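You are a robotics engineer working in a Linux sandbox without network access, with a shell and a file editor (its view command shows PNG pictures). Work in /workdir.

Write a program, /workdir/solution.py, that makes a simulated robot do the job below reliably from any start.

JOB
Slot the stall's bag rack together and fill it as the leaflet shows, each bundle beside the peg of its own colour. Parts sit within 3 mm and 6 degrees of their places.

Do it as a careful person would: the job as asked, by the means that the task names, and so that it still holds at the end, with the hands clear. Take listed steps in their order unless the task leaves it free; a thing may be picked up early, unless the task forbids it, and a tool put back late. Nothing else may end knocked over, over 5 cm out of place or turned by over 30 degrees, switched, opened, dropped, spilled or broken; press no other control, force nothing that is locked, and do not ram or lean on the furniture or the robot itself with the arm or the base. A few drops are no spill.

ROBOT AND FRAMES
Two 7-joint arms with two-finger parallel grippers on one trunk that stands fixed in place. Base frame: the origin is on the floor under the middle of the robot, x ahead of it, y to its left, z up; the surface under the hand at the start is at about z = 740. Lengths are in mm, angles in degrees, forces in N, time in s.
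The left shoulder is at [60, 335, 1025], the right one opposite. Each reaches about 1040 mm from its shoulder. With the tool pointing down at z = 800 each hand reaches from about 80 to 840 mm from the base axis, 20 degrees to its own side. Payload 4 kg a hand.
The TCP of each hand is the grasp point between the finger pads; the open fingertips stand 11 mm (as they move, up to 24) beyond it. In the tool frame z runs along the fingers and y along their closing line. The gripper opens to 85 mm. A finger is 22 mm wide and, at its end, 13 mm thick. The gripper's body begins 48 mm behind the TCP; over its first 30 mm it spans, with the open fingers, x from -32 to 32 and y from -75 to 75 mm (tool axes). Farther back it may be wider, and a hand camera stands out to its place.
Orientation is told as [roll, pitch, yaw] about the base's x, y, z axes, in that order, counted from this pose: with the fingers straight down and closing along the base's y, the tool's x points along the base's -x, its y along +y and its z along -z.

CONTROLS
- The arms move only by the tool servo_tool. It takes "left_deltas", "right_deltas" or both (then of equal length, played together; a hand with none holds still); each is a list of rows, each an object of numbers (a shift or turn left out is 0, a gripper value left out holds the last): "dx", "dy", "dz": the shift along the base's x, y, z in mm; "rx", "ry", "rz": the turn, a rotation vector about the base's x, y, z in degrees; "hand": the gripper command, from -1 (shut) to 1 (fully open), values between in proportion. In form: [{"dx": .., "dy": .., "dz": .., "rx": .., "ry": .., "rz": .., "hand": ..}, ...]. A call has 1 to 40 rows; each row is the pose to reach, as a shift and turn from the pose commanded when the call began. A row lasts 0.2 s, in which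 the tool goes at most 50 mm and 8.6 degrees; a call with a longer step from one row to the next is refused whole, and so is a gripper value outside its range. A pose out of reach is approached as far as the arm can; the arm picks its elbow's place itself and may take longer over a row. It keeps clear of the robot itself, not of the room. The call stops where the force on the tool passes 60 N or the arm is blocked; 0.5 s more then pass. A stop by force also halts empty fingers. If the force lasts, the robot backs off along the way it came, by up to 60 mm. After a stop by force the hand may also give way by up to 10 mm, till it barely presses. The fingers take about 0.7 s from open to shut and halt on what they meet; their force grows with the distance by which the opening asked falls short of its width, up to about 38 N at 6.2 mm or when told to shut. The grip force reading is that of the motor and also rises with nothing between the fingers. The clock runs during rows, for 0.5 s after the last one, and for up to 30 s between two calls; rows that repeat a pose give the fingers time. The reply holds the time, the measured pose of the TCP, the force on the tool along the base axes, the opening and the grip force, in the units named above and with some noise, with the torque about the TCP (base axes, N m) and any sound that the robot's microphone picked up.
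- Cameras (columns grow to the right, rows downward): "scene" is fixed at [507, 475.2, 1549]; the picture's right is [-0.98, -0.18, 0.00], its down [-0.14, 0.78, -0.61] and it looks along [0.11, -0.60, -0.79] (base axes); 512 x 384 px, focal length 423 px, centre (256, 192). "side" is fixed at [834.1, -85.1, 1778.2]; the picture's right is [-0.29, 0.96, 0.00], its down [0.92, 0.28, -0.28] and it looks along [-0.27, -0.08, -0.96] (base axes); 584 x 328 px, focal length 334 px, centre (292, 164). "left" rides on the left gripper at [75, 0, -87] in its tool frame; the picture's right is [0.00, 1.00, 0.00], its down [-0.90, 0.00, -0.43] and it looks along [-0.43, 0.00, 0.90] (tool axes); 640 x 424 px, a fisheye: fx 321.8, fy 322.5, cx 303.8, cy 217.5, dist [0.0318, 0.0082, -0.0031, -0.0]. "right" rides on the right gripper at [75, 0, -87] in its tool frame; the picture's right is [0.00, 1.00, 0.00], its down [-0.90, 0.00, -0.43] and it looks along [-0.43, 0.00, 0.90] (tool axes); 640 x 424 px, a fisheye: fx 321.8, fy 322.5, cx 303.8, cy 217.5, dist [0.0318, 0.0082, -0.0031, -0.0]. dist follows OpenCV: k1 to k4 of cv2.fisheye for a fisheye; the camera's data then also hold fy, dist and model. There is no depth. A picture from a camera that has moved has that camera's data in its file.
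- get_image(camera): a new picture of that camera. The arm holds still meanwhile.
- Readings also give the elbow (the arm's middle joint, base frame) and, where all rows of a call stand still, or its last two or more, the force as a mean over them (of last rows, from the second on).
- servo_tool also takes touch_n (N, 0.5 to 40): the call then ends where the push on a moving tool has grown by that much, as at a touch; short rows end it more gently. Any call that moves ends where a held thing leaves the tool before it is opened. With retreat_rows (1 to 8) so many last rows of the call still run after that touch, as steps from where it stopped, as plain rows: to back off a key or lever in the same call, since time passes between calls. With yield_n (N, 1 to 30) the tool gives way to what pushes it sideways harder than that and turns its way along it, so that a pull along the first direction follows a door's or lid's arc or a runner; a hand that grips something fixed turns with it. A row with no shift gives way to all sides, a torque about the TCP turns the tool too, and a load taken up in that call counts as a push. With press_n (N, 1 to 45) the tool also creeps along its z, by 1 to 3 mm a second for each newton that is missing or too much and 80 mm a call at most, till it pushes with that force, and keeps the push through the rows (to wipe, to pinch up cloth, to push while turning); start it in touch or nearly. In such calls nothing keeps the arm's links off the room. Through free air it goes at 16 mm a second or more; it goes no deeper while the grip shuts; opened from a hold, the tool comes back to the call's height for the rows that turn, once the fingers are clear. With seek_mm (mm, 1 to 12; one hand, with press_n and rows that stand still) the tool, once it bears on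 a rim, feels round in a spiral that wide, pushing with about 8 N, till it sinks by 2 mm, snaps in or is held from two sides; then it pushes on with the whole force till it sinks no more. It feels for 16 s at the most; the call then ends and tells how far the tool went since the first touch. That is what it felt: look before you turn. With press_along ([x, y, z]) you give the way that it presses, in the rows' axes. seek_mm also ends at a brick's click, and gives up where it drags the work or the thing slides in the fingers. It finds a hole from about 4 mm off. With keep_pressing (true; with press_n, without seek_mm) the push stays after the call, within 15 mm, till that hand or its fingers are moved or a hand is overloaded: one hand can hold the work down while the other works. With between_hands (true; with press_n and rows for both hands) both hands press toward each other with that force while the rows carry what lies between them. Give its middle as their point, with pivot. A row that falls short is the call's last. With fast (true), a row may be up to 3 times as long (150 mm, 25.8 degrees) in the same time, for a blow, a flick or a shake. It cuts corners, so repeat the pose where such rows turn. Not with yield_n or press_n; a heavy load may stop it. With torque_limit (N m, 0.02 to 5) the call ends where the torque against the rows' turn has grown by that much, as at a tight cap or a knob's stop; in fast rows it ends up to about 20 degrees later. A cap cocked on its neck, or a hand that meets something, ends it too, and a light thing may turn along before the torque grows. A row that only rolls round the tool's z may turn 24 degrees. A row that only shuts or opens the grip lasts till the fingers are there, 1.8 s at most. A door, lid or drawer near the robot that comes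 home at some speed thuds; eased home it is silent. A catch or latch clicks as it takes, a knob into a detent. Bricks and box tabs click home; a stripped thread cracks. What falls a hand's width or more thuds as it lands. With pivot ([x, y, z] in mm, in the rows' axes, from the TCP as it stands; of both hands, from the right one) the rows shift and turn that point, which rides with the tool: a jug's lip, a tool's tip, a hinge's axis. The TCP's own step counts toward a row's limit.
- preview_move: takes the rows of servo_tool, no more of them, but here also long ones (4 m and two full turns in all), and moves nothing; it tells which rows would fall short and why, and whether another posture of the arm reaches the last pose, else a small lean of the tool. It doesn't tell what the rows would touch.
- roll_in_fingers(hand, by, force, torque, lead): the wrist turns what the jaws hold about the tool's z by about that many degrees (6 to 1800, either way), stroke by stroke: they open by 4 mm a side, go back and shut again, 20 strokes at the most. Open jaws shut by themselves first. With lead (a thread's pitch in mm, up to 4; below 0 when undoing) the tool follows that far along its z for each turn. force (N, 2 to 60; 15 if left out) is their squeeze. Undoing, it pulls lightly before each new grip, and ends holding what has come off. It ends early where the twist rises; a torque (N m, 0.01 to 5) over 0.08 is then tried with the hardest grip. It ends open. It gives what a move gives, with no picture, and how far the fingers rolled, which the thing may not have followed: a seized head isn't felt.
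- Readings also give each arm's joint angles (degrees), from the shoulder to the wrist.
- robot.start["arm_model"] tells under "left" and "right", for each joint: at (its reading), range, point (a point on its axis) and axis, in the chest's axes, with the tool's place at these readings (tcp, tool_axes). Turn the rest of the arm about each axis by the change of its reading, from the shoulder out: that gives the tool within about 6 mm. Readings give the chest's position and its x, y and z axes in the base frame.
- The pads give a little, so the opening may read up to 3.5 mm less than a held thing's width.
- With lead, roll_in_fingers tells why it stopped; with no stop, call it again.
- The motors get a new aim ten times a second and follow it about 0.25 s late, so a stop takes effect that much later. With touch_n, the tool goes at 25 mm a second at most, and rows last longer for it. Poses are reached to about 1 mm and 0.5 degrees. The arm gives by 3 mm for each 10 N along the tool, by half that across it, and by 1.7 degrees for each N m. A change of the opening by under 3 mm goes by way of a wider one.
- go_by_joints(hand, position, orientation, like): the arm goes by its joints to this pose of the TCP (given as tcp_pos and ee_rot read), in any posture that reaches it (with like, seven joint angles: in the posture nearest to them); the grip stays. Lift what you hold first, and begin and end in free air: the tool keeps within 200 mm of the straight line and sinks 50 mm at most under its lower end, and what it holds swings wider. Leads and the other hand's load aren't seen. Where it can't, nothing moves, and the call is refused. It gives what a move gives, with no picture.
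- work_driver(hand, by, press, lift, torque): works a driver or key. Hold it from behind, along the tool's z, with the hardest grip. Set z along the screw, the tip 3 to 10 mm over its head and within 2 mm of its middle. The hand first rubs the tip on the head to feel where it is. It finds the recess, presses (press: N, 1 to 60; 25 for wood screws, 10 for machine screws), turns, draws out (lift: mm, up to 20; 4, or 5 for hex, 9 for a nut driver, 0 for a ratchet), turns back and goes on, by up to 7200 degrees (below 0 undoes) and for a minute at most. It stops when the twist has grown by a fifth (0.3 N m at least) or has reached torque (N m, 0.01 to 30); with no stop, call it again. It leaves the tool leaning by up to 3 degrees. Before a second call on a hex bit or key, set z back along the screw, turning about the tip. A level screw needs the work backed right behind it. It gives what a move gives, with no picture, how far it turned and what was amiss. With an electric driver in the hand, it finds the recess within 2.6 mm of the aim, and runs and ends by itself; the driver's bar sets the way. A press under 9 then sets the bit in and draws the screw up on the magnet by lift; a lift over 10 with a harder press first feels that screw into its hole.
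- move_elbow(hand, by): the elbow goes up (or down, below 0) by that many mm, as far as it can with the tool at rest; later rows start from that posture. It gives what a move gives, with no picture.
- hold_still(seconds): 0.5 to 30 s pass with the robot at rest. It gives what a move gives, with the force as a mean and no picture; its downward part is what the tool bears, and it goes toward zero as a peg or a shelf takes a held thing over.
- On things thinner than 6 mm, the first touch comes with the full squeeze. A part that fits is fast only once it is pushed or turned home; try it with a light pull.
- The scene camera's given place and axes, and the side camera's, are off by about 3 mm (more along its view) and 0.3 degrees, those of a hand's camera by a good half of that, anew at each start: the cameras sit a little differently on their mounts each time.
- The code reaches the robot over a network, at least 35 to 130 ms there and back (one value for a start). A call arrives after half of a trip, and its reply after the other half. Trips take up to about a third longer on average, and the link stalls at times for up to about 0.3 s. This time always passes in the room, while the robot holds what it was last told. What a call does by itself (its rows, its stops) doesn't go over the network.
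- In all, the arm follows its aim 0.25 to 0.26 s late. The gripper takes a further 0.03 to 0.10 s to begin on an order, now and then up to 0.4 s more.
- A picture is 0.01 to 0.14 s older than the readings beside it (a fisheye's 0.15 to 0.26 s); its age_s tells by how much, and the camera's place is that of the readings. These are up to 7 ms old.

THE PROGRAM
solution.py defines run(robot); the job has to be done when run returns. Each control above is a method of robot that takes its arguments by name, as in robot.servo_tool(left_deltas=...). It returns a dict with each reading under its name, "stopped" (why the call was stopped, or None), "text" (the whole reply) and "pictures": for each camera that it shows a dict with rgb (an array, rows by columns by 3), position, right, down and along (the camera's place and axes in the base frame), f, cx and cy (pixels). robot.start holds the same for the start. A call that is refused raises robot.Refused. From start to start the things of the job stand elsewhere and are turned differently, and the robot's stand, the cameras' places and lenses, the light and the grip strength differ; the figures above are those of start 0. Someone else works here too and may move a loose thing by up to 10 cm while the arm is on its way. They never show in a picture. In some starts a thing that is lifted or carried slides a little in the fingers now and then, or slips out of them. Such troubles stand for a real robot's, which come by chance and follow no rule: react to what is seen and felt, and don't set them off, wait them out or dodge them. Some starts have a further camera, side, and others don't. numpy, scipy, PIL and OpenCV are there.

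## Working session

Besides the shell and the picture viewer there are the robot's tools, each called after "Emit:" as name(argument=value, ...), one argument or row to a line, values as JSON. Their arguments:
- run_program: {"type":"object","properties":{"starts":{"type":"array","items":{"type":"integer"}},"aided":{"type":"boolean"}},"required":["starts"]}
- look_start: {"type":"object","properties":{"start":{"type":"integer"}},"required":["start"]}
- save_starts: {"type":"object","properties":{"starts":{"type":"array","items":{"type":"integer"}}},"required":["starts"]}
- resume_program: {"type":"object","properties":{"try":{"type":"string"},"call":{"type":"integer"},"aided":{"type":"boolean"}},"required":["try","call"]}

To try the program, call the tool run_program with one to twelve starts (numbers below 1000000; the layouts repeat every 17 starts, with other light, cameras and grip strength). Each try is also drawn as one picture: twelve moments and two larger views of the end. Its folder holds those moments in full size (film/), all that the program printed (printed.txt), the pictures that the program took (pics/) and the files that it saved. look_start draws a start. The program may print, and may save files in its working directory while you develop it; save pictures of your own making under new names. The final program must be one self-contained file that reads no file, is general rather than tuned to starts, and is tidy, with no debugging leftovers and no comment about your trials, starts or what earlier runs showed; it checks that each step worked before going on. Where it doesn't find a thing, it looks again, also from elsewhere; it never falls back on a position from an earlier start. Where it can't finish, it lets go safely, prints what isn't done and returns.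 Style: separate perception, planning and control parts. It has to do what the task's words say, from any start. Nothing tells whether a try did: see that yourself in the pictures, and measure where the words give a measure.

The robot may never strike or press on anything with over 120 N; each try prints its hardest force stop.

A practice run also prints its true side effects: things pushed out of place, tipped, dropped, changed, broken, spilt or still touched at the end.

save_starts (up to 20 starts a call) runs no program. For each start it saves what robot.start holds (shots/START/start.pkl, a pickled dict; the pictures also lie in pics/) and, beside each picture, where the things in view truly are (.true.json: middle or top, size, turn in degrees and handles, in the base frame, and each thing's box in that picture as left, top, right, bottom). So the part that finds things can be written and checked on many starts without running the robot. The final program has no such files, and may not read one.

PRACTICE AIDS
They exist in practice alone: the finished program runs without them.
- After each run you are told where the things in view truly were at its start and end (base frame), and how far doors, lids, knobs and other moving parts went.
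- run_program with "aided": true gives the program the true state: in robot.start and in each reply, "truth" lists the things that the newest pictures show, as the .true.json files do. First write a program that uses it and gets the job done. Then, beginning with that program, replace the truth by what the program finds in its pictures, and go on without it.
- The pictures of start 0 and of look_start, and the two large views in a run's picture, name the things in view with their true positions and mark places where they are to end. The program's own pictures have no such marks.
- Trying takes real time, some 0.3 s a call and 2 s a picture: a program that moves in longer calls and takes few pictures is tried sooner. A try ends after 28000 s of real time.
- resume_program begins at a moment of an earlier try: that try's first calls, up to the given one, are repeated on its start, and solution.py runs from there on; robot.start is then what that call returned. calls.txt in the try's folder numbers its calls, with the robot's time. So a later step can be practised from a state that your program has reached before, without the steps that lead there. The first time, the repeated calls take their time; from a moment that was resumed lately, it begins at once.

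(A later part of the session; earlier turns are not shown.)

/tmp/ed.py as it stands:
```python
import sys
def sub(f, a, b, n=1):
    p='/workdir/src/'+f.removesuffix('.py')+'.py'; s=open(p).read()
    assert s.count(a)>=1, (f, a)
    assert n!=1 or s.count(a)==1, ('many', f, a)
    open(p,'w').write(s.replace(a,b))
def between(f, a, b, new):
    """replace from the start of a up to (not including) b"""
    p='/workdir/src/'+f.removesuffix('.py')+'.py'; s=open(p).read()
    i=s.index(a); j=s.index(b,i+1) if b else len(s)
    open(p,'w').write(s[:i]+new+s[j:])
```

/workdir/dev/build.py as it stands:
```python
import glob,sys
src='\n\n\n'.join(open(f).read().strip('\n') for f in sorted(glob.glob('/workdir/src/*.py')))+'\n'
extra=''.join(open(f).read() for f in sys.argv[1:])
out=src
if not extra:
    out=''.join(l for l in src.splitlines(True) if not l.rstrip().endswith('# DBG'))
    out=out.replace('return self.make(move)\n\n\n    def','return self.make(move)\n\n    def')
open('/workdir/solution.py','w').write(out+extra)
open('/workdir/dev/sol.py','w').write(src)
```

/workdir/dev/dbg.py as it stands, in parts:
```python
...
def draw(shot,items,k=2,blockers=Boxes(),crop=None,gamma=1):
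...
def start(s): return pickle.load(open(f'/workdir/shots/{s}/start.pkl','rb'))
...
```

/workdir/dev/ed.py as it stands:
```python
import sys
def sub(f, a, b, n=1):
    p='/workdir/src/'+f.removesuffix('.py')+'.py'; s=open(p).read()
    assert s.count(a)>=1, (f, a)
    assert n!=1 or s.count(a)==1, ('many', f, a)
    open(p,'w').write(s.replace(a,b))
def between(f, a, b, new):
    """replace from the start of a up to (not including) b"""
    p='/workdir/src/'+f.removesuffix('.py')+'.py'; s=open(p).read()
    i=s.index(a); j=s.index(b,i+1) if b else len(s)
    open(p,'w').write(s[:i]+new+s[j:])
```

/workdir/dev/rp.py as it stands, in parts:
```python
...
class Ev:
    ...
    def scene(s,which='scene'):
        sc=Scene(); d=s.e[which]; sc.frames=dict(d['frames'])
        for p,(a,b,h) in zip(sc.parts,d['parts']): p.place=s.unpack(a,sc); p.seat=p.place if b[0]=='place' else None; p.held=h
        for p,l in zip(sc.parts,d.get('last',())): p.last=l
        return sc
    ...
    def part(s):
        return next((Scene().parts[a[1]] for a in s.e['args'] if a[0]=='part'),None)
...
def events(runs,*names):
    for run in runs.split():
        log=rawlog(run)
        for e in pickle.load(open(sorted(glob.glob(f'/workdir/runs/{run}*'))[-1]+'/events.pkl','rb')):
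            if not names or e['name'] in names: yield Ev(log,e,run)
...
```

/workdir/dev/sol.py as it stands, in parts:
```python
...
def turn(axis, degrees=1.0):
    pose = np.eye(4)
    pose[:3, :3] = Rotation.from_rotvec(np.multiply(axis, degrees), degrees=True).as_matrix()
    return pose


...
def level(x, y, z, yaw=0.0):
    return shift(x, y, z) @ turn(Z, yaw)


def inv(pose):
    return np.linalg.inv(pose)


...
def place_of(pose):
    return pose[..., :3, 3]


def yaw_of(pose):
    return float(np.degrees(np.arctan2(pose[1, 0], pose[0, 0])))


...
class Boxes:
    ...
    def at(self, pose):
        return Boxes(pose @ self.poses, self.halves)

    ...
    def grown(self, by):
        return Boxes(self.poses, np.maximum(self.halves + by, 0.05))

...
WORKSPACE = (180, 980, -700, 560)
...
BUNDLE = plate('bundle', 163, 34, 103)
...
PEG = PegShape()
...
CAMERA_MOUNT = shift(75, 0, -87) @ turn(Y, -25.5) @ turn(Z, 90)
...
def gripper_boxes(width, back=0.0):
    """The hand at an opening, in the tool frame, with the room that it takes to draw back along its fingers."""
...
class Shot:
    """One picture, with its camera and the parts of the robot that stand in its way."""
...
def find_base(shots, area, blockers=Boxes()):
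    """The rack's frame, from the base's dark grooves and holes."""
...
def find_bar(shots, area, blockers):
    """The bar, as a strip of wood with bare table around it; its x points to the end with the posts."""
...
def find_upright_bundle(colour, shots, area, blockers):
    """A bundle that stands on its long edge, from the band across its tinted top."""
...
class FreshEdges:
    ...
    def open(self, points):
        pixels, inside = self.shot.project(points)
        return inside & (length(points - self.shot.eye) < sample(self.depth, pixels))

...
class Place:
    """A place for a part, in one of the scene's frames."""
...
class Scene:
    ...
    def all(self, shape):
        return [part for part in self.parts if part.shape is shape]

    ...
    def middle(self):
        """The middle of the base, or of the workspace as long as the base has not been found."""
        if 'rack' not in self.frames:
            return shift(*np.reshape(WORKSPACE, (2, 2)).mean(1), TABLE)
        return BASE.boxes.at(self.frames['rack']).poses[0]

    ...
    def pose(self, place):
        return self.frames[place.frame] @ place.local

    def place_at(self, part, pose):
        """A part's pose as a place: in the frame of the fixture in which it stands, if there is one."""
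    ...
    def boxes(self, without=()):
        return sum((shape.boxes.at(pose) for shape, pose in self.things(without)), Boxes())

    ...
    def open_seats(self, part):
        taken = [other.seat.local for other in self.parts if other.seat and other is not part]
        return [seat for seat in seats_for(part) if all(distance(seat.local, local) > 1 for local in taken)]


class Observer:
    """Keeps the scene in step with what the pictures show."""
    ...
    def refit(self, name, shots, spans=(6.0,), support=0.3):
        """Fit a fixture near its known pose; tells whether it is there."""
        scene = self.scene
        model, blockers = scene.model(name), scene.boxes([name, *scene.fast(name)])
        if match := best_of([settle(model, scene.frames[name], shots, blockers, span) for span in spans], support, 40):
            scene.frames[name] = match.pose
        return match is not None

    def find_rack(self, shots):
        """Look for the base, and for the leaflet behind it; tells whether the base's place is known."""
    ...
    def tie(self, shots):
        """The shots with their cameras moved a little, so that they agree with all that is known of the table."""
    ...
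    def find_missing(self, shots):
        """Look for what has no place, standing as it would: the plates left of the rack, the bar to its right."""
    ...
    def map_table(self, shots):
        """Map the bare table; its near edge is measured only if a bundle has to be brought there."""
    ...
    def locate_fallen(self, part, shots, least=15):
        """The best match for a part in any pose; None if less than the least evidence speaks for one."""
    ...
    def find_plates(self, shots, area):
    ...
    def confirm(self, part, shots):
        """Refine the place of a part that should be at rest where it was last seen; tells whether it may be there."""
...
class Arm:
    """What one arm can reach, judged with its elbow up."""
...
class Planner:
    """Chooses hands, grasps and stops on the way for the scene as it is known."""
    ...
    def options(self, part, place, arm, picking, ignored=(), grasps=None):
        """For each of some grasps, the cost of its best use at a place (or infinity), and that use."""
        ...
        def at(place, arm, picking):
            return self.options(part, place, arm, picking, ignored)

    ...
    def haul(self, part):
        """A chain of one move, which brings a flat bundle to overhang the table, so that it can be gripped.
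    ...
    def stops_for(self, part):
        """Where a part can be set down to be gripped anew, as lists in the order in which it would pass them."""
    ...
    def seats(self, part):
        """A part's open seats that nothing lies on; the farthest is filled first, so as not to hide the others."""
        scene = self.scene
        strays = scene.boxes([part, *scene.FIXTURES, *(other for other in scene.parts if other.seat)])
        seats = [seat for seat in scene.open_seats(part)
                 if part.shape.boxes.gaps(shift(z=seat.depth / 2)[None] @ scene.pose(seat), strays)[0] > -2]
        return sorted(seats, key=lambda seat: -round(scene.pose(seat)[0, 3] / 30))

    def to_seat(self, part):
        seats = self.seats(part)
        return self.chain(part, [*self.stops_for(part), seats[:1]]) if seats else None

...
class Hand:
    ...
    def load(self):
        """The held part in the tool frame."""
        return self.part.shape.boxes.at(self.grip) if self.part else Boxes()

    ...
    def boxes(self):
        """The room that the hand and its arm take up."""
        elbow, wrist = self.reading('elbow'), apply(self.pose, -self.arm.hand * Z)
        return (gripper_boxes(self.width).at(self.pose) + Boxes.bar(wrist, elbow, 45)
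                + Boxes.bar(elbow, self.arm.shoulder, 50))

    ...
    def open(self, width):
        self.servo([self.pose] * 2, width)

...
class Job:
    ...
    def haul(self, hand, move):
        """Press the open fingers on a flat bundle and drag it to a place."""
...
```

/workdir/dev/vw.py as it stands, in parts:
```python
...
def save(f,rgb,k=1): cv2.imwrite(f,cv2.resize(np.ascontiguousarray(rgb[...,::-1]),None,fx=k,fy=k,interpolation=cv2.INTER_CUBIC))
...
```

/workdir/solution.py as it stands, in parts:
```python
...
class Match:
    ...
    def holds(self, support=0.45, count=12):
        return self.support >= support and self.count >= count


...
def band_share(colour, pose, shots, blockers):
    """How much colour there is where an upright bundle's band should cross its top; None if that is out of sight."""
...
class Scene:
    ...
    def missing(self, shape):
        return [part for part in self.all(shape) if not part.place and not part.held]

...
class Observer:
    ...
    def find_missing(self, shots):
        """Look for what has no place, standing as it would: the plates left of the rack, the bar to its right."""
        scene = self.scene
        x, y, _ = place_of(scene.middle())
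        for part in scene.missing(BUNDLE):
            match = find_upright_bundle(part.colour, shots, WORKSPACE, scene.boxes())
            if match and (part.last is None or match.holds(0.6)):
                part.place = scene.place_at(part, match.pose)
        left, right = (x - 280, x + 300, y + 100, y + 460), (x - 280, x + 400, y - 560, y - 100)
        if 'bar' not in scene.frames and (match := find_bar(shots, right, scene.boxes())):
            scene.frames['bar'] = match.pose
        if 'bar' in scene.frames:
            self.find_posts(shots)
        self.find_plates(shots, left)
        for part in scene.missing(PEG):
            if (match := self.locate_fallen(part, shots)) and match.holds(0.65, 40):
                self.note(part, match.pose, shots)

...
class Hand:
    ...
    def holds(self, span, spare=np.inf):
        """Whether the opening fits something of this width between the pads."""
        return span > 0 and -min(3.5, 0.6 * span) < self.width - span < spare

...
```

```bash
cd /workdir; grep -n -A22 "^class Shot" src/30_vision.py; grep -n -A14 "def place_at" src/40_scene.py; grep -n -A14 "^def seats_for" src/*.py; ls runs/030_start214/pics | grep png | head -16 | tr '\n' ' '; ls runs/030_start214/pics | grep png | sort -n | tail -14| tr '\n' ' '; cat dev/dbg.py | head -12; ls shots/10
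```

```text
42:class Shot:
43-    """One picture, with its camera and the parts of the robot that stand in its way."""
44-
45-    def __init__(self, picture, robot_boxes=Boxes(), pose=None):
46-        self.rgb = np.asarray(picture['rgb'], np.uint8)
47-        self.focal = np.array([picture['f'], picture.get('fy', picture['f'])], float)
48-        self.centre = np.array([picture['cx'], picture['cy']], float)
49-        self.fisheye = np.array(picture['dist'], float) if picture.get('model') == 'fisheye' else None
50-        if pose is None:
51-            axes = np.stack([picture['right'], picture['down'], picture['along']], 1)
52-            pose = shift(*picture['position']) @ turn(Rotation.from_matrix(axes).as_rotvec(degrees=True))
53-        self.pose = pose
54-        apart = robot_boxes.distances(self.eye[None])[0] > 12
55-        self.robot_boxes = Boxes(robot_boxes.poses[apart], robot_boxes.halves[apart])
56-        tone = cv2.GaussianBlur(np.log(np.float32(self.rgb) + 40), (0, 0), 0.6)
57-        tone += 1.5 * (tone - tone.mean(2, keepdims=True))             # woods differ more in hue than in light
58-        gx, gy = (cv2.Sobel(tone, cv2.CV_32F, dx, 1 - dx, scale=0.125) for dx in (1, 0))
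59-        self.gradient = [np.int16(np.clip(g, -3, 3) * 1e4) for g in (gx, gy)]
60-        self.tensor = np.dstack([(gx * gx).sum(2), (gx * gy).sum(2), (gy * gy).sum(2)])
61-        self.tones = tones_of(np.float32(self.rgb))
62-
63-    @property
64-    def eye(self):
91:    def place_at(self, part, pose):
92-        """A part's pose as a place: in the frame of the fixture in which it stands, if there is one."""
93-        shape = part.shape
94-        lifted = np.array([shift(z=z) @ pose for z in np.arange(0, 3.1, 0.5)])
95-        pose = lifted[np.argmax(shape.boxes.gaps(lifted, self.floors()) > -0.3)]
96-        body, lean = shape.boxes.at(pose), angle(pose[:3, 2], Z)
97-        bottom = body.heights()[0].min()
98-        beside = [box.heights()[1][0] for box in self.boxes([part, 'leaflet']).each()
99-                  if body.gaps(np.eye(4)[None], box)[0] < 5]
100-        depth = float(np.clip(max(beside, default=0) - bottom, 0, 70))
101-        upright = shape is PEG or lean < (4 if shape in (POST, BUNDLE) else 12)
102-        foot = apply(pose, [(0, 0, shape.boxes.heights()[0].min())])
103-        for name in {PEG: ('rack', 'bar'), POST: ('rack', 'bar'), BUNDLE: ('rack',)}.get(shape, ('stand',)):
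104-            if upright and name in self.frames:
105-                gap = self.FIXTURES[name].boxes.at(self.frames[name]).distances(foot).min()
src/40_scene.py:30:def seats_for(part):
src/40_scene.py-31-    """The seats in the rack that a part may fill."""
src/40_scene.py-32-    def seat(x, y, foot, depth):
src/40_scene.py-33-        middle = -PEG.TIP if part.shape is PEG else part.shape.size[2] / 2
src/40_scene.py-34-        return Place('rack', level(x, y, foot + middle, 90 * (part.shape is SIDE)), depth)
src/40_scene.py-35-
src/40_scene.py-36-    if part.shape is SIDE:
src/40_scene.py-37-        return [seat(x, 0, -SOCKET_DEPTH, SOCKET_DEPTH) for x in (GROOVE_X, -GROOVE_X)]
src/40_scene.py-38-    if part.shape is WALL:
src/40_scene.py-39-        return [seat(0, y, 0, SIDE.size[2] - SOCKET_DEPTH) for y in WALL_Y]
src/40_scene.py-40-    if part.shape is POST:
src/40_scene.py-41-        return [seat(x, POST_Y, -SOCKET_DEPTH, SOCKET_DEPTH) for x in (-POST_X, POST_X)]
src/40_scene.py-42-    if part.shape is SIGN:
src/40_scene.py-43-        depth = POST_SLOT + SIGN_NOTCH
src/40_scene.py-44-        return [seat(0, POST_Y, POST.size[2] - SOCKET_DEPTH - depth, depth)]
000_left.png 000_right.png 000_scene.png 000_side.png 003_left.png 005_left.png 008_left.png 010_left.png 014_right.png 017_right.png 019_right.png 021_right.png 024_right.png 026_right.png 029_right.png 033_right.png 1011_right.png 1013_right.png 1015_right.png 1018_left.png 1020_left.png 1022_left.png 1024_left.png 1028_right.png 1030_right.png 1032_right.png 1034_right.png 1036_right.png 1038_right.png 1040_right.png import sys; sys.path.insert(0,'/workdir/dev')
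from sol import *
import sol, pickle, json, glob, time
from vw import grid, save, load
np.set_printoptions(precision=2,suppress=True,linewidth=200)
def draw(shot,items,k=2,blockers=Boxes(),crop=None,gamma=1):
    im=cv2.resize((255*(shot.rgb/255)**gamma).astype(np.uint8),None,fx=k,fy=k,interpolation=cv2.INTER_CUBIC)
    for it in items:
        shape,pose=it[:2]; col=it[2] if len(it)>2 else (0,255,255)
        l=edges_in_sight(shape,pose,shot,blockers)
        if not len(l): continue
        p,n,_=shot.edge_normals(apply(pose,l[:,:3]),l[:,3:]@pose[:3,:3].T)
pics
start.pkl
```

```bash
cd /workdir/dev; cat > /tmp/c1.py <<'E'
import sys; sys.path.insert(0,'/workdir/dev')
from dbg import *
D='/workdir/runs/030_start214/pics/'
def shot(f):
    p=json.load(open(f[:-4]+'.json')); p['rgb']=cv2.imread(f)[...,::-1].copy(); s=Shot(p)
    if 'left' in f[-10:] or 'right' in f[-10:]: s=Shot(p,gripper_boxes(85).at(s.pose@inv(CAMERA_MOUNT)).grown(1.0))
    return s
fs=sorted(glob.glob(D+'*.png'),key=lambda f:int(f.split('/')[-1].split('_')[0]))
sol.print=lambda *a,**k:None
first=[shot(f) for f in fs[4:15]]; last=[shot(f) for f in fs[-11:]]; fixed=[shot(f) for f in fs[:4]]
st=pickle.load(open('/workdir/shots/10/start.pkl','rb'))
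arms=[Arm(s,st['arm_model'][s],np.array(st['chest position'])) for s in('left','right')]
sc=Scene(); ob=Observer(sc); m=find_base(first,WORKSPACE); sc.frames['rack']=m.pose; ob.find_rack(first)
x,y,_=place_of(sc.middle()); sc.frames['bar']=find_bar(first,(x - 280, x + 400, y - 560, y - 100),sc.boxes()).pose
ob.find_plates(first,(x - 280, x + 300, y + 100, y + 460))
for p in sc.parts:
    if p.shape is not BUNDLE or p.colour=='green': p.place=None; p.place=p.seat=sc.open_seats(p)[0]
ob.refit('rack',last); last=ob.tie(last)
B={p.colour:p for p in sc.all(BUNDLE)}
m=find_upright_bundle('red',last,WORKSPACE,sc.boxes()); print(m.support,place_of(m.pose),yaw_of(m.pose)); B['red'].place=sc.place_at(B['red'],m.pose)
for c,(x,y,yaw) in dict(orange=(577,-516,8),purple=(519,-375,6)).items(): B[c].place=sc.place_at(B[c],level(x,y,757.5,yaw)@turn(X,90))
ob.map_table(last); print({k:place_of(v).round() for k,v in sc.frames.items()}, B['red'].place)
pickle.dump((sc.frames,sc.table,[(p.place,p.seat is not None) for p in sc.parts],arms),open('/tmp/c1.pkl','wb'))
pl=Planner(sc,arms); r=B['red']
for arm in arms: print('pick',arm.sign,pl.options(r,r.place,arm,True)[0].min(),'put',pl.options(r,pl.seats(r)[0],arm,False)[0].min())
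print('to_seat',pl.to_seat(r) is not None, len(pl.stops_for(r)[1]))
for c in ('purple','orange'): print(c,pl.haul(B[c]) is not None if 'top' in sc.frames else 'no top')
pts,room=sc.table; W=int(np.ptp(pts[:,0])/5)+1
im=np.clip(room.reshape(-1,W)*3,0,255).astype(np.uint8).T[::-1,::-1]
cv2.imwrite('/workdir/v/a.png',cv2.resize(im,None,fx=4,fy=4,interpolation=0))
E
OMP_NUM_THREADS=2 timeout 200 python3 /tmp/c1.py
```

```text
Traceback (most recent call last):
  File "/tmp/c1.py", line 12, in <module>
    arms=[Arm(s,st['arm_model'][s],np.array(st['chest position'])) for s in('left','right')]
                ~~^^^^^^^^^^^^^
KeyError: 'arm_model'
```

```bash
cd /workdir/dev; sed -i "s#^st=pickle.load.*#st=pickle.load(open('/workdir/runs/026_start171/log00.pkl','rb'))[2]#" /tmp/c1.py; OMP_NUM_THREADS=2 timeout 200 python3 /tmp/c1.py
```

```text
0.3402061855670103 [520.79 454.92 791.52] 2.3302083129679563
{'table': array([0., 0., 0.]), 'rack': array([522.,  30., 761.]), 'bar': array([ 544., -168.,  760.]), 'stand': array([552., 273., 740.]), 'top': array([ 349., -105.,  740.])} Place(frame='table', local=array([[  1.  ,  -0.04,  -0.  , 520.79],
       [  0.04,   1.  ,  -0.  , 454.92],
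       [  0.  ,  -0.  ,   1.  , 791.52],
       [  0.  ,   0.  ,   0.  ,   1.  ]]), depth=0.0, awry=False)
pick 1.0 0.0 put 15.357142867919823
pick -1.0 inf put 15.952732138757154
to_seat True 4
purple True
orange False
```

```bash
cd /workdir/dev; cat > /tmp/c2.py <<'E'
import glob,json
D='/workdir/runs/030_start214/pics/'
fs=sorted(glob.glob(D+'*.json'),key=lambda f:int(f.split('/')[-1].split('_')[0]))
fs=[f for f in fs if 'true' not in f]
out=[]
for f in fs:
    p=json.load(open(f)); n=f.split('/')[-1][:-5]; i=int(n.split('_')[0])
    if 215<i<460 or i>740: out.append('%s%s(%d,%d,%d)'%(i,n.split('_')[1][0],*[x/10 for x in p['position']]))
print(' '.join(out))
E
python3 /tmp/c2.py; awk '{t=$2; if (t-p>12) printf "%s:%s+%d ", $1,$2,t-p; p=t}' ../runs/030_start214/calls.txt; sed -n 60,125p ../src/40_scene.py
```

```text
216r(52,10,94) 217l(57,29,100) 220r(52,10,99) 221l(57,29,100) 224r(50,-18,92) 233r(51,-18,95) 234l(58,0,100) 241r(52,-10,100) 242l(62,18,117) 250l(66,8,109) 251r(55,-27,114) 256l(59,13,97) 257r(69,-21,109) 267r(55,-10,93) 268l(46,9,99) 270r(55,-10,90) 271l(46,9,99) 274r(55,-10,87) 275l(46,9,99) 280r(55,-10,92) 281l(46,9,99) 284r(52,10,99) 293l(47,21,107) 295l(65,21,107) 297l(69,26,107) 299l(55,41,107) 301r(55,-9,107) 303r(42,-38,107) 305r(55,-38,107) 307r(68,-38,107) 309r(75,-26,107) 311r(65,-11,107) 313r(47,-11,107) 316r(75,-43,107) 318r(62,-32,107) 320r(47,-38,107) 322r(44,-54,107) 324r(56,-64,107) 326r(68,-63,107) 330l(55,-19,92) 339l(55,-19,97) 340r(41,-35,102) 344l(52,2,116) 345r(60,-17,121) 355r(59,-8,112) 356l(52,11,126) 361r(67,-11,103) 362l(57,25,101) 375l(41,-21,95) 376r(54,-40,99) 378l(41,-21,92) 379r(54,-40,99) 383l(40,-21,89) 384r(54,-40,99) 388l(40,-21,93) 389r(54,-40,99) 391l(61,17,97) 400l(62,11,96) 401r(57,-14,99) 403l(63,11,96) 404r(57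,-14,99) 406l(62,11,93) 407r(57,-14,99) 410l(62,11,90) 411r(57,-14,99) 415l(62,11,94) 416r(57,-14,99) 418l(65,17,97) 428l(62,-6,97) 429r(47,-32,99) 431l(62,-6,93) 432r(47,-32,99) 435l(62,-6,90) 436r(47,-32,99) 440l(62,-5,95) 441r(47,-32,99) 443l(49,37,97) 451l(62,12,102) 452r(73,-16,110) 455l(62,12,98) 456r(73,-16,110) 459l(62,12,91) 742r(65,-10,100) 743l(51,20,101) 746l(69,16,95) 749l(69,15,91) 760l(65,13,106) 761r(40,-6,112) 763l(65,13,103) 764r(40,-6,112) 767l(65,13,98) 768r(40,-6,112) 772l(65,13,102) 773r(40,-6,112) 777r(73,-39,96) 785l(42,18,107) 787l(60,18,107) 789l(64,24,107) 791l(50,38,107) 793r(50,-12,107) 795r(37,-41,107) 797r(50,-41,107) 799r(63,-41,107) 801r(70,-29,107) 803r(60,-14,107) 805r(42,-14,107) 807r(72,-35,97) 816l(48,16,107) 818l(66,16,107) 820l(69,22,107) 822l(56,37,107) 824r(56,-13,107) 826r(43,-42,107) 828r(56,-42,107) 830r(69,-42,107) 832r(75,-30,107) 834r(66,-15,107) 836r(48,-15,107) 838r(75,-42,96) 846r(54,-8,105) 847l(41,26,106) 849r(54,-8,102) 850l(41,26,106) 852r(54,-8,95) 853l(41,26,106) 855r(54,-8,95) 856l(41,26,106) 858r(54,-8,95) 859l(41,26,106) 863r(54,-8,94) 864l(41,26,106) 867r(54,-8,99) 868l(41,26,106) 872l(45,21,107) 874l(63,21,107) 876l(66,27,107) 878l(53,41,107) 880r(53,-9,107) 882r(39,-38,107) 884r(53,-38,107) 886r(66,-37,107) 888r(72,-25,108) 890r(63,-11,107) 892r(45,-11,107) 895l(44,16,107) 897l(62,16,107) 900l(65,21,107) 902l(52,36,107) 905r(52,-14,107) 907r(39,-43,107) 909r(52,-43,107) 911r(65,-43,107) 913r(71,-31,107) 915r(62,-16,107) 917r(44,-16,107) 920l(48,19,107) 922l(66,19,107) 924l(69,25,107) 926l(56,39,107) 929r(56,-11,107) 931r(43,-40,107) 933r(56,-40,107) 935r(69,-40,107) 937r(76,-27,107) 939r(66,-13,107) 941r(48,-13,107) 945l(42,20,107) 947l(61,20,107) 949l(64,25,107) 951l(50,40,107) 954r(51,-10,107) 956r(37,-39,107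) 958r(50,-39,107) 960r(64,-39,107) 962r(70,-27,107) 964r(61,-12,107) 966r(43,-12,107) 969l(46,15,107) 971l(65,15,107) 973l(68,21,107) 975l(54,35,107) 978r(54,-14,107) 980r(41,-43,107) 982r(55,-43,107) 984r(67,-44,107) 986r(74,-31,107) 988r(64,-17,107) 991r(46,-16,107) 994l(46,21,107) 996l(64,21,107) 998l(68,26,107) 1000l(54,41,107) 1003r(54,-9,107) 1005r(41,-38,107) 1007r(55,-38,107) 1009r(67,-38,107) 1011r(74,-25,108) 1013r(64,-11,107) 1015r(46,-11,107) 1018l(42,17,107) 1020l(60,17,107) 1022l(64,23,107) 1024l(50,37,107) 1028r(51,-13,107) 1030r(38,-42,107) 1032r(50,-42,107) 1034r(63,-42,107) 1036r(70,-29,107) 1038r(61,-15,107) 1040r(42,-15,107)
24:83.0+34 74:208.0+28 102:275.6+16 129:362.7+34 160:448.9+34 191:530.4+24 278:727.9+34 290:779.0+34 497:1204.2+17 662:1511.6+18 754:1702.8+22 784:1773.5+23 815:1831.5+15 839:1894.9+26 863:1962.1+29 887:2027.6+28 911:2097.9+32 935:2166.3+30 959:2232.6+28 983:2300.2+30         return [part for part in self.parts if part.shape is shape]

    def missing(self, shape):
        return [part for part in self.all(shape) if not part.place and not part.held]

    def due(self):
        """The parts that the leaflet's present step still asks for."""
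        waiting = [part for part in self.parts if not part.seat]
        return [part for part in waiting if part.shape is waiting[0].shape]

    def middle(self):
        """The middle of the base, or of the workspace as long as the base has not been found."""
        if 'rack' not in self.frames:
            return shift(*np.reshape(WORKSPACE, (2, 2)).mean(1), TABLE)
        return BASE.boxes.at(self.frames['rack']).poses[0]

    def on_rack(self, part):
        x, y, _ = apply(inv(self.frames['rack']), place_of(self.pose(part.place))) if part.place else (np.inf,) * 3
        return BASE_OUTLINE[0] < x < BASE_OUTLINE[1] and BASE_OUTLINE[2] < y < BASE_OUTLINE[3]

    def lies_flat(self, part):
        """Whether a part is a bundle on its broad face on the table, where it is too wide for the fingers."""
        pose = self.pose(part.place) if part.place else np.eye(4)
        return part.shape is BUNDLE and abs(pose[2, 1]) > 0.98 and pose[2, 3] < TABLE + 22

    def plates(self):
        return [part for part in self.parts if part.shape in (SIDE, WALL, SIGN)]

    def pose(self, place):
        return self.frames[place.frame] @ place.local

    def place_at(self, part, pose):
        """A part's pose as a place: in the frame of the fixture in which it stands, if there is one."""
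        shape = part.shape
        lifted = np.array([shift(z=z) @ pose for z in np.arange(0, 3.1, 0.5)])
        pose = lifted[np.argmax(shape.boxes.gaps(lifted, self.floors()) > -0.3)]
        body, lean = shape.boxes.at(pose), angle(pose[:3, 2], Z)
        bottom = body.heights()[0].min()
        beside = [box.heights()[1][0] for box in self.boxes([part, 'leaflet']).each()
                  if body.gaps(np.eye(4)[None], box)[0] < 5]
        depth = float(np.clip(max(beside, default=0) - bottom, 0, 70))
        upright = shape is PEG or lean < (4 if shape in (POST, BUNDLE) else 12)
        foot = apply(pose, [(0, 0, shape.boxes.heights()[0].min())])
        for name in {PEG: ('rack', 'bar'), POST: ('rack', 'bar'), BUNDLE: ('rack',)}.get(shape, ('stand',)):
            if upright and name in self.frames:
                gap = self.FIXTURES[name].boxes.at(self.frames[name]).distances(foot).min()
                if gap < 3 and (depth > 6 or shape in (PEG, BUNDLE)):
                    return Place(name, inv(self.frames[name]) @ pose, depth)
        standing = shape is PEG or (shape in (POST, BUNDLE) and upright and bottom < TABLE + 4)
        return Place('table', pose, depth, awry=not standing)

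    def lose(self, part, pose=None):
        part.last = self.pose(part.place) if pose is None else pose
        part.place, part.seat, part.held = None, None, False

    def stored(self, name):
        return [part for part in self.parts if part.place and part.place.frame == name]

    def forget(self, name):
        for part in self.stored(name):
            part.place = None
        del self.frames[name]

    def fast(self, name):
        """The parts that stand in a fixture without play."""
        return [part for part in self.stored(name) if part.shape in (SIDE, WALL, POST) and (part.seat or name == 'bar')]
```

View /workdir/v/a.png

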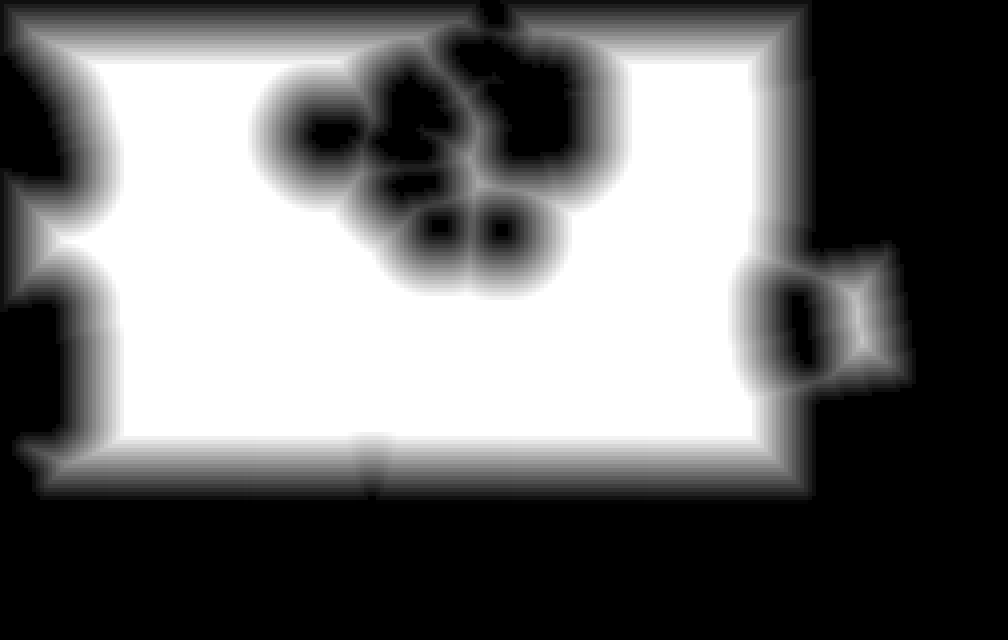

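```bash
cd /workdir/dev; cat > /tmp/c3.py <<'E'
exec(open('/tmp/c1.py').read().split('for p in sc.parts:')[0])
idx=lambda f:int(f.split('/')[-1].split('_')[0])
sel=lambda a,b:[shot(f) for f in fs if a<=idx(f)<=b]
ob.find_missing(first)
B={p.colour:p for p in sc.all(BUNDLE)}
for p in sc.all(PEG): p.place=None
def show(m): return m and (round(m.support,2),m.count,place_of(m.pose).round(),round(yaw_of(m.pose)),m.pose[2,:3].round(2))
pre=ob.tie(sel(110,215))
for c in ('red','orange','purple'): B[c].place=None
mode=sys.argv[1]
sv=ob.tie(sel(293,313)); ci=sel(316,326)
if mode=='a':
  for c in ('red','orange','purple'):
    print('upright',c,show(find_upright_bundle(c,sv,WORKSPACE,sc.boxes())),flush=True)
  B['red'].place=Place('table',level(520.8,454.9,791.5,2.3))
  import builtins; sol.print=builtins.print
  for a,b in ((293,313),(785,805),(816,836),(872,892)):
    for yaw in (0,2.3):
      B['red'].place=Place('table',level(520,455,791.5,yaw)); print(a,ob.confirm(B['red'],ob.tie(sel(a,b))),B['red'].place.awry,flush=True)
  sh=sel(299,299)[0]; save(draw(sh,[(BUNDLE,level(520.8,454.9,791.5,2.3))],k=2)) if 0 else cv2.imwrite('/workdir/v/a.png',draw(sh,[(BUNDLE,level(520.8,454.9,791.5,2.3))],k=2)[...,::-1])
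else:
  for c in ('red','purple','orange'):
    B[c].last=dict(red=level(520,455,791.5),purple=level(519,-400,850),orange=level(580,-460,791.5))[c]
    print('fallen',c,show(ob.locate_fallen(B[c],sv)),flush=True)
E
(OMP_NUM_THREADS=1 timeout 150 python3 /tmp/c3.py a > /tmp/o1.txt 2>&1 & OMP_NUM_THREADS=1 timeout 150 python3 /tmp/c3.py b > /tmp/o2.txt 2>&1; wait); cat /tmp/o1.txt /tmp/o2.txt
```

```text
upright red (0.72, 283, array([522., 468., 791.]), 0, array([-0.,  0.,  1.]))
upright orange None
upright purple (0.72, 283, array([522., 468., 791.]), 0, array([-0.,  0.,  1.]))
   band 0.907722532749176
293 True False
   band 0.902942419052124
293 True False
   band 1.0
   confirm red bundle (0.4, 307, array([ 2.1,  7. ,  0.3, -0. , -0.1,  0.4]))
785 True False
   band 0.9524471759796143
785 True False
   band None
   confirm red bundle None
816 False False
   band None
   confirm red bundle (0.41, 223, array([ 1.6,  5.3,  0.1,  0. , -0.2,  3.6]))
816 True False
   band 0.9695979952812195
872 True False
   band 0.9722464680671692
872 True False
fallen red None
fallen purple (0.78, 682, array([ 518., -373.,  757.]), -174, array([ 0.  , -1.  ,  0.02]))
fallen orange (0.83, 279, array([ 576., -514.,  755.]), 8, array([0.  , 1.  , 0.02]))
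```

View /workdir/v/a.png

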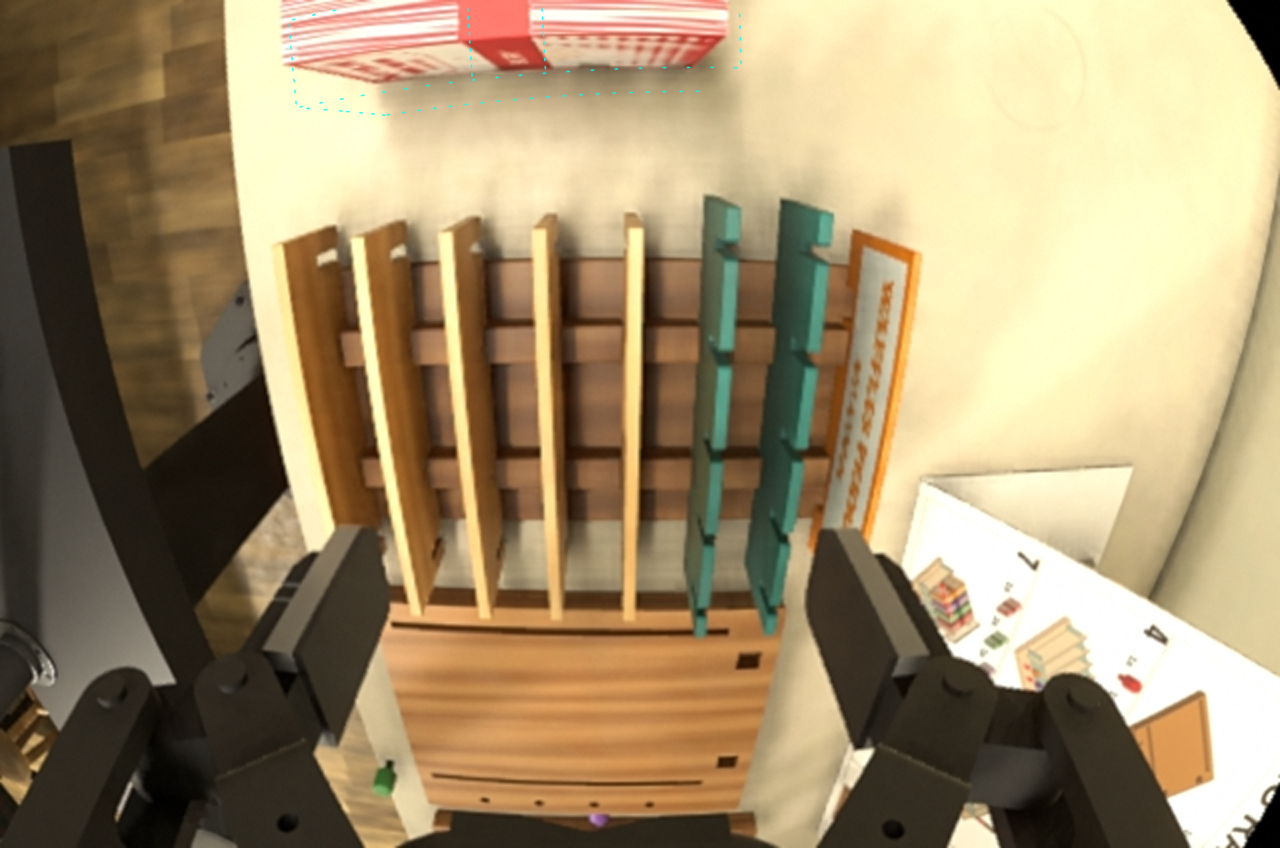

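```bash
cd /workdir; grep -n -A42 "^def band_share" src/35_find.py; grep -n -A34 "^def find_upright_bundle" src/35_find.py | head -60; grep -n "find_upright_bundle\|band_share" src/*.py
```

```text
142:def band_share(colour, pose, shots, blockers):
143-    """How much colour there is where an upright bundle's band should cross its top; None if that is out of sight."""
144-    points = apply(pose, [(x, y, BUNDLE.size[2] / 2) for x in np.linspace(-8, 8, 5) for y in np.linspace(-12, 12, 17)])
145-    shares = []
146-    for shot in shots:
147-        seen = points[shot.sees(points, blockers)]
148-        if len(seen) > 30 and angle(shot.eye - seen[0], Z) < 50:
149-            shares.append(sample(shot.paint(colour), shot.project(seen)[0]).mean())
150-    return float(np.median(shares)) if shares else None
151-
152-
153-def find_stored_plates(shape, colour, count, shots, area, blockers, yaws=np.arange(0, 180, 2.0)):
154-    """Plates that stand on edge in their stand, from the bright lines of their top edges."""
155-    def score(lines):
156-        half = shape.size[0] / 2
157-        return (lines(0, 0, half, 3) - 0.7 * np.maximum(lines(0, -8, half, 3), lines(0, 8, half, 3))
158-                - 0.1 * (lines(-half - 6, 0, 5, 3) + lines(half + 6, 0, 5, 3)))
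159-
160-    def bright(shot):
161-        others = np.maximum(shot.paint('orange'), shot.covered(blockers)) if colour == 'wood' else 0
162-        return (shot.paint(colour) * (1 - others) * np.exp(shot.tones[..., 2])).astype(np.float32)
163-
164-    plan = Plan(area, TABLE + STAND_FLOOR + shape.size[2], 2.0)
165-    unknown = (blockers.distances(plan.points.reshape(-1, 3)).min(1) > 6).reshape(plan.points.shape[:2])
166-    poses = plan.search([plan.blend(shots, bright) * unknown], score, yaws, count, (200, 24))
167-    poses = [pose @ shift(z=-shape.size[2] / 2) for pose in poses]
168-    neighbours = [shape.boxes.at(pose) for pose in poses]
169-    matches = [settle(shape, pose, shots, sum(neighbours[:i] + neighbours[i + 1:], blockers))
170-               for i, pose in enumerate(poses)]
171-    return [match for match in matches if match.holds(0.4, 30) and shape.boxes.gaps(match.pose[None], blockers)[0] > -1]
172-
173-
174-def table_map(shots, known):
175-    """Points of the table, each with its distance from the table's edge and from anything unknown."""
176-    def bare(shot):
177-        plain = ramp(length(shot.tones[..., :2]), 0.13, 0.09) * ramp(abs(shot.tones[..., 2] + 0.12), 0.45, 0.35)
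178-        rgb = np.float32(shot.rgb)
179-        overexposed = ramp(rgb.max(2), 238, 246) * ramp(rgb.min(2), 190, 205)
180-        return np.maximum(plain, overexposed)
181-
182-    plan = Plan(WORKSPACE, TABLE, 5.0)
183-    points = plan.points.reshape(-1, 3)
184-    taken = (known.distances(points + Z).min(1) < 12).reshape(plan.points.shape[:2])
128:def find_upright_bundle(colour, shots, area, blockers):
129-    """A bundle that stands on its long edge, from the band across its tinted top."""
130-    def score(band, tint):
131-        return (band(0, 0, 14, 16) - 0.25 * (band(-21, 0, 4, 15) + band(21, 0, 4, 15))
132-                + np.minimum(tint(-49, 0, 32, 15), tint(49, 0, 32, 15))
133-                - 0.25 * (tint(0, -25, 80, 4) + tint(0, 25, 80, 4)) - 0.1 * (tint(-89, 0, 4, 15) + tint(89, 0, 4, 15)))
134-
135-    plan = Plan(area, TABLE + BUNDLE.size[2], 3.0)
136-    band = plan.blend(shots, lambda shot: shot.paint(colour))
137-    tint = plan.blend(shots, lambda shot: paint_in(cv2.GaussianBlur(shot.tones, (0, 0), 2.0), colour, faint=True))
138-    pose, = plan.search([band, tint], score, np.arange(0, 180, 4.0), 1, 60)
139-    return best_of([settle(BUNDLE, pose @ shift(z=-BUNDLE.size[2] / 2), shots, blockers)], 0.3, 40)
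140-
141-
142-def band_share(colour, pose, shots, blockers):
143-    """How much colour there is where an upright bundle's band should cross its top; None if that is out of sight."""
144-    points = apply(pose, [(x, y, BUNDLE.size[2] / 2) for x in np.linspace(-8, 8, 5) for y in np.linspace(-12, 12, 17)])
145-    shares = []
146-    for shot in shots:
147-        seen = points[shot.sees(points, blockers)]
148-        if len(seen) > 30 and angle(shot.eye - seen[0], Z) < 50:
149-            shares.append(sample(shot.paint(colour), shot.project(seen)[0]).mean())
150-    return float(np.median(shares)) if shares else None
151-
152-
153-def find_stored_plates(shape, colour, count, shots, area, blockers, yaws=np.arange(0, 180, 2.0)):
154-    """Plates that stand on edge in their stand, from the bright lines of their top edges."""
155-    def score(lines):
156-        half = shape.size[0] / 2
157-        return (lines(0, 0, half, 3) - 0.7 * np.maximum(lines(0, -8, half, 3), lines(0, 8, half, 3))
158-                - 0.1 * (lines(-half - 6, 0, 5, 3) + lines(half + 6, 0, 5, 3)))
159-
160-    def bright(shot):
161-        others = np.maximum(shot.paint('orange'), shot.covered(blockers)) if colour == 'wood' else 0
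162-        return (shot.paint(colour) * (1 - others) * np.exp(shot.tones[..., 2])).astype(np.float32)
src/35_find.py:128:def find_upright_bundle(colour, shots, area, blockers):
src/35_find.py:142:def band_share(colour, pose, shots, blockers):
src/45_observe.py:52:            match = find_upright_bundle(part.colour, shots, WORKSPACE, scene.boxes())
src/45_observe.py:153:            band = band_share(part.colour, match.pose if match else pose, shots, scene.boxes([part]))
```

```bash
cd /workdir/dev; python3 - <<'E'
from ed import *
sub('45_observe',"""            if match and (part.last is None or match.holds(0.6)):
""","""            band = match and band_share(part.colour, match.pose, shots, scene.boxes())
            print('   upright', part, match and round(match.support, 2), band)  # DBG
            if match and (part.last is None or match.holds(0.6) and (band or 0) > 0.6):
""")
E
cd ..; python3 dev/build.py; cd dev
cat > /tmp/c4.py <<'E'
exec(open('/tmp/c1.py').read().split('for p in sc.parts:')[0])
idx=lambda f:int(f.split('/')[-1].split('_')[0])
sv=[shot(f) for f in fs if 293<=idx(f)<=313]
for c in ('red','purple'):
    m=find_upright_bundle(c,sv,WORKSPACE,sc.boxes()); print(c,m.support,band_share(c,m.pose,sv,sc.boxes()))
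E
cat > /tmp/c5.py <<'E'
import sys; sys.path.insert(0,'/workdir/dev')
from rp import *
for e in events('026_start181 029_start185','find_missing'):
    sc=e.scene()
    if any(p.last is not None for p in sc.missing(BUNDLE)):
        sc,ob,args=e.load()
        for p in sc.missing(BUNDLE):
            m=find_upright_bundle(p.colour,args[0],WORKSPACE,sc.boxes()); print(e.run,e.i,p,m and (m.support,band_share(p.colour,m.pose,args[0],sc.boxes())),flush=True)
E
(OMP_NUM_THREADS=1 timeout 50 python3 /tmp/c4.py > /tmp/o1.txt 2>&1 & OMP_NUM_THREADS=1 timeout 50 python3 /tmp/c5.py > /tmp/o2.txt 2>&1; wait); cat /tmp/o1.txt /tmp/o2.txt; cd ..; awk 'length>120' solution.py; grep -c DBG solution.py; diff solution.py runs/030_start214/solution.py
```

```text
red 0.5738255033557047 1.0
purple 0.6621621621621622 0.0
026_start181 569 purple bundle (0.8754863813229572, 1.0)
029_start185 51 purple bundle (0.778, 1.0)
0
1303,1304c1303
<             band = match and band_share(part.colour, match.pose, shots, scene.boxes())
<             if match and (part.last is None or match.holds(0.6) and (band or 0) > 0.6):
---
>             if match and (part.last is None or match.holds(0.6)):
```

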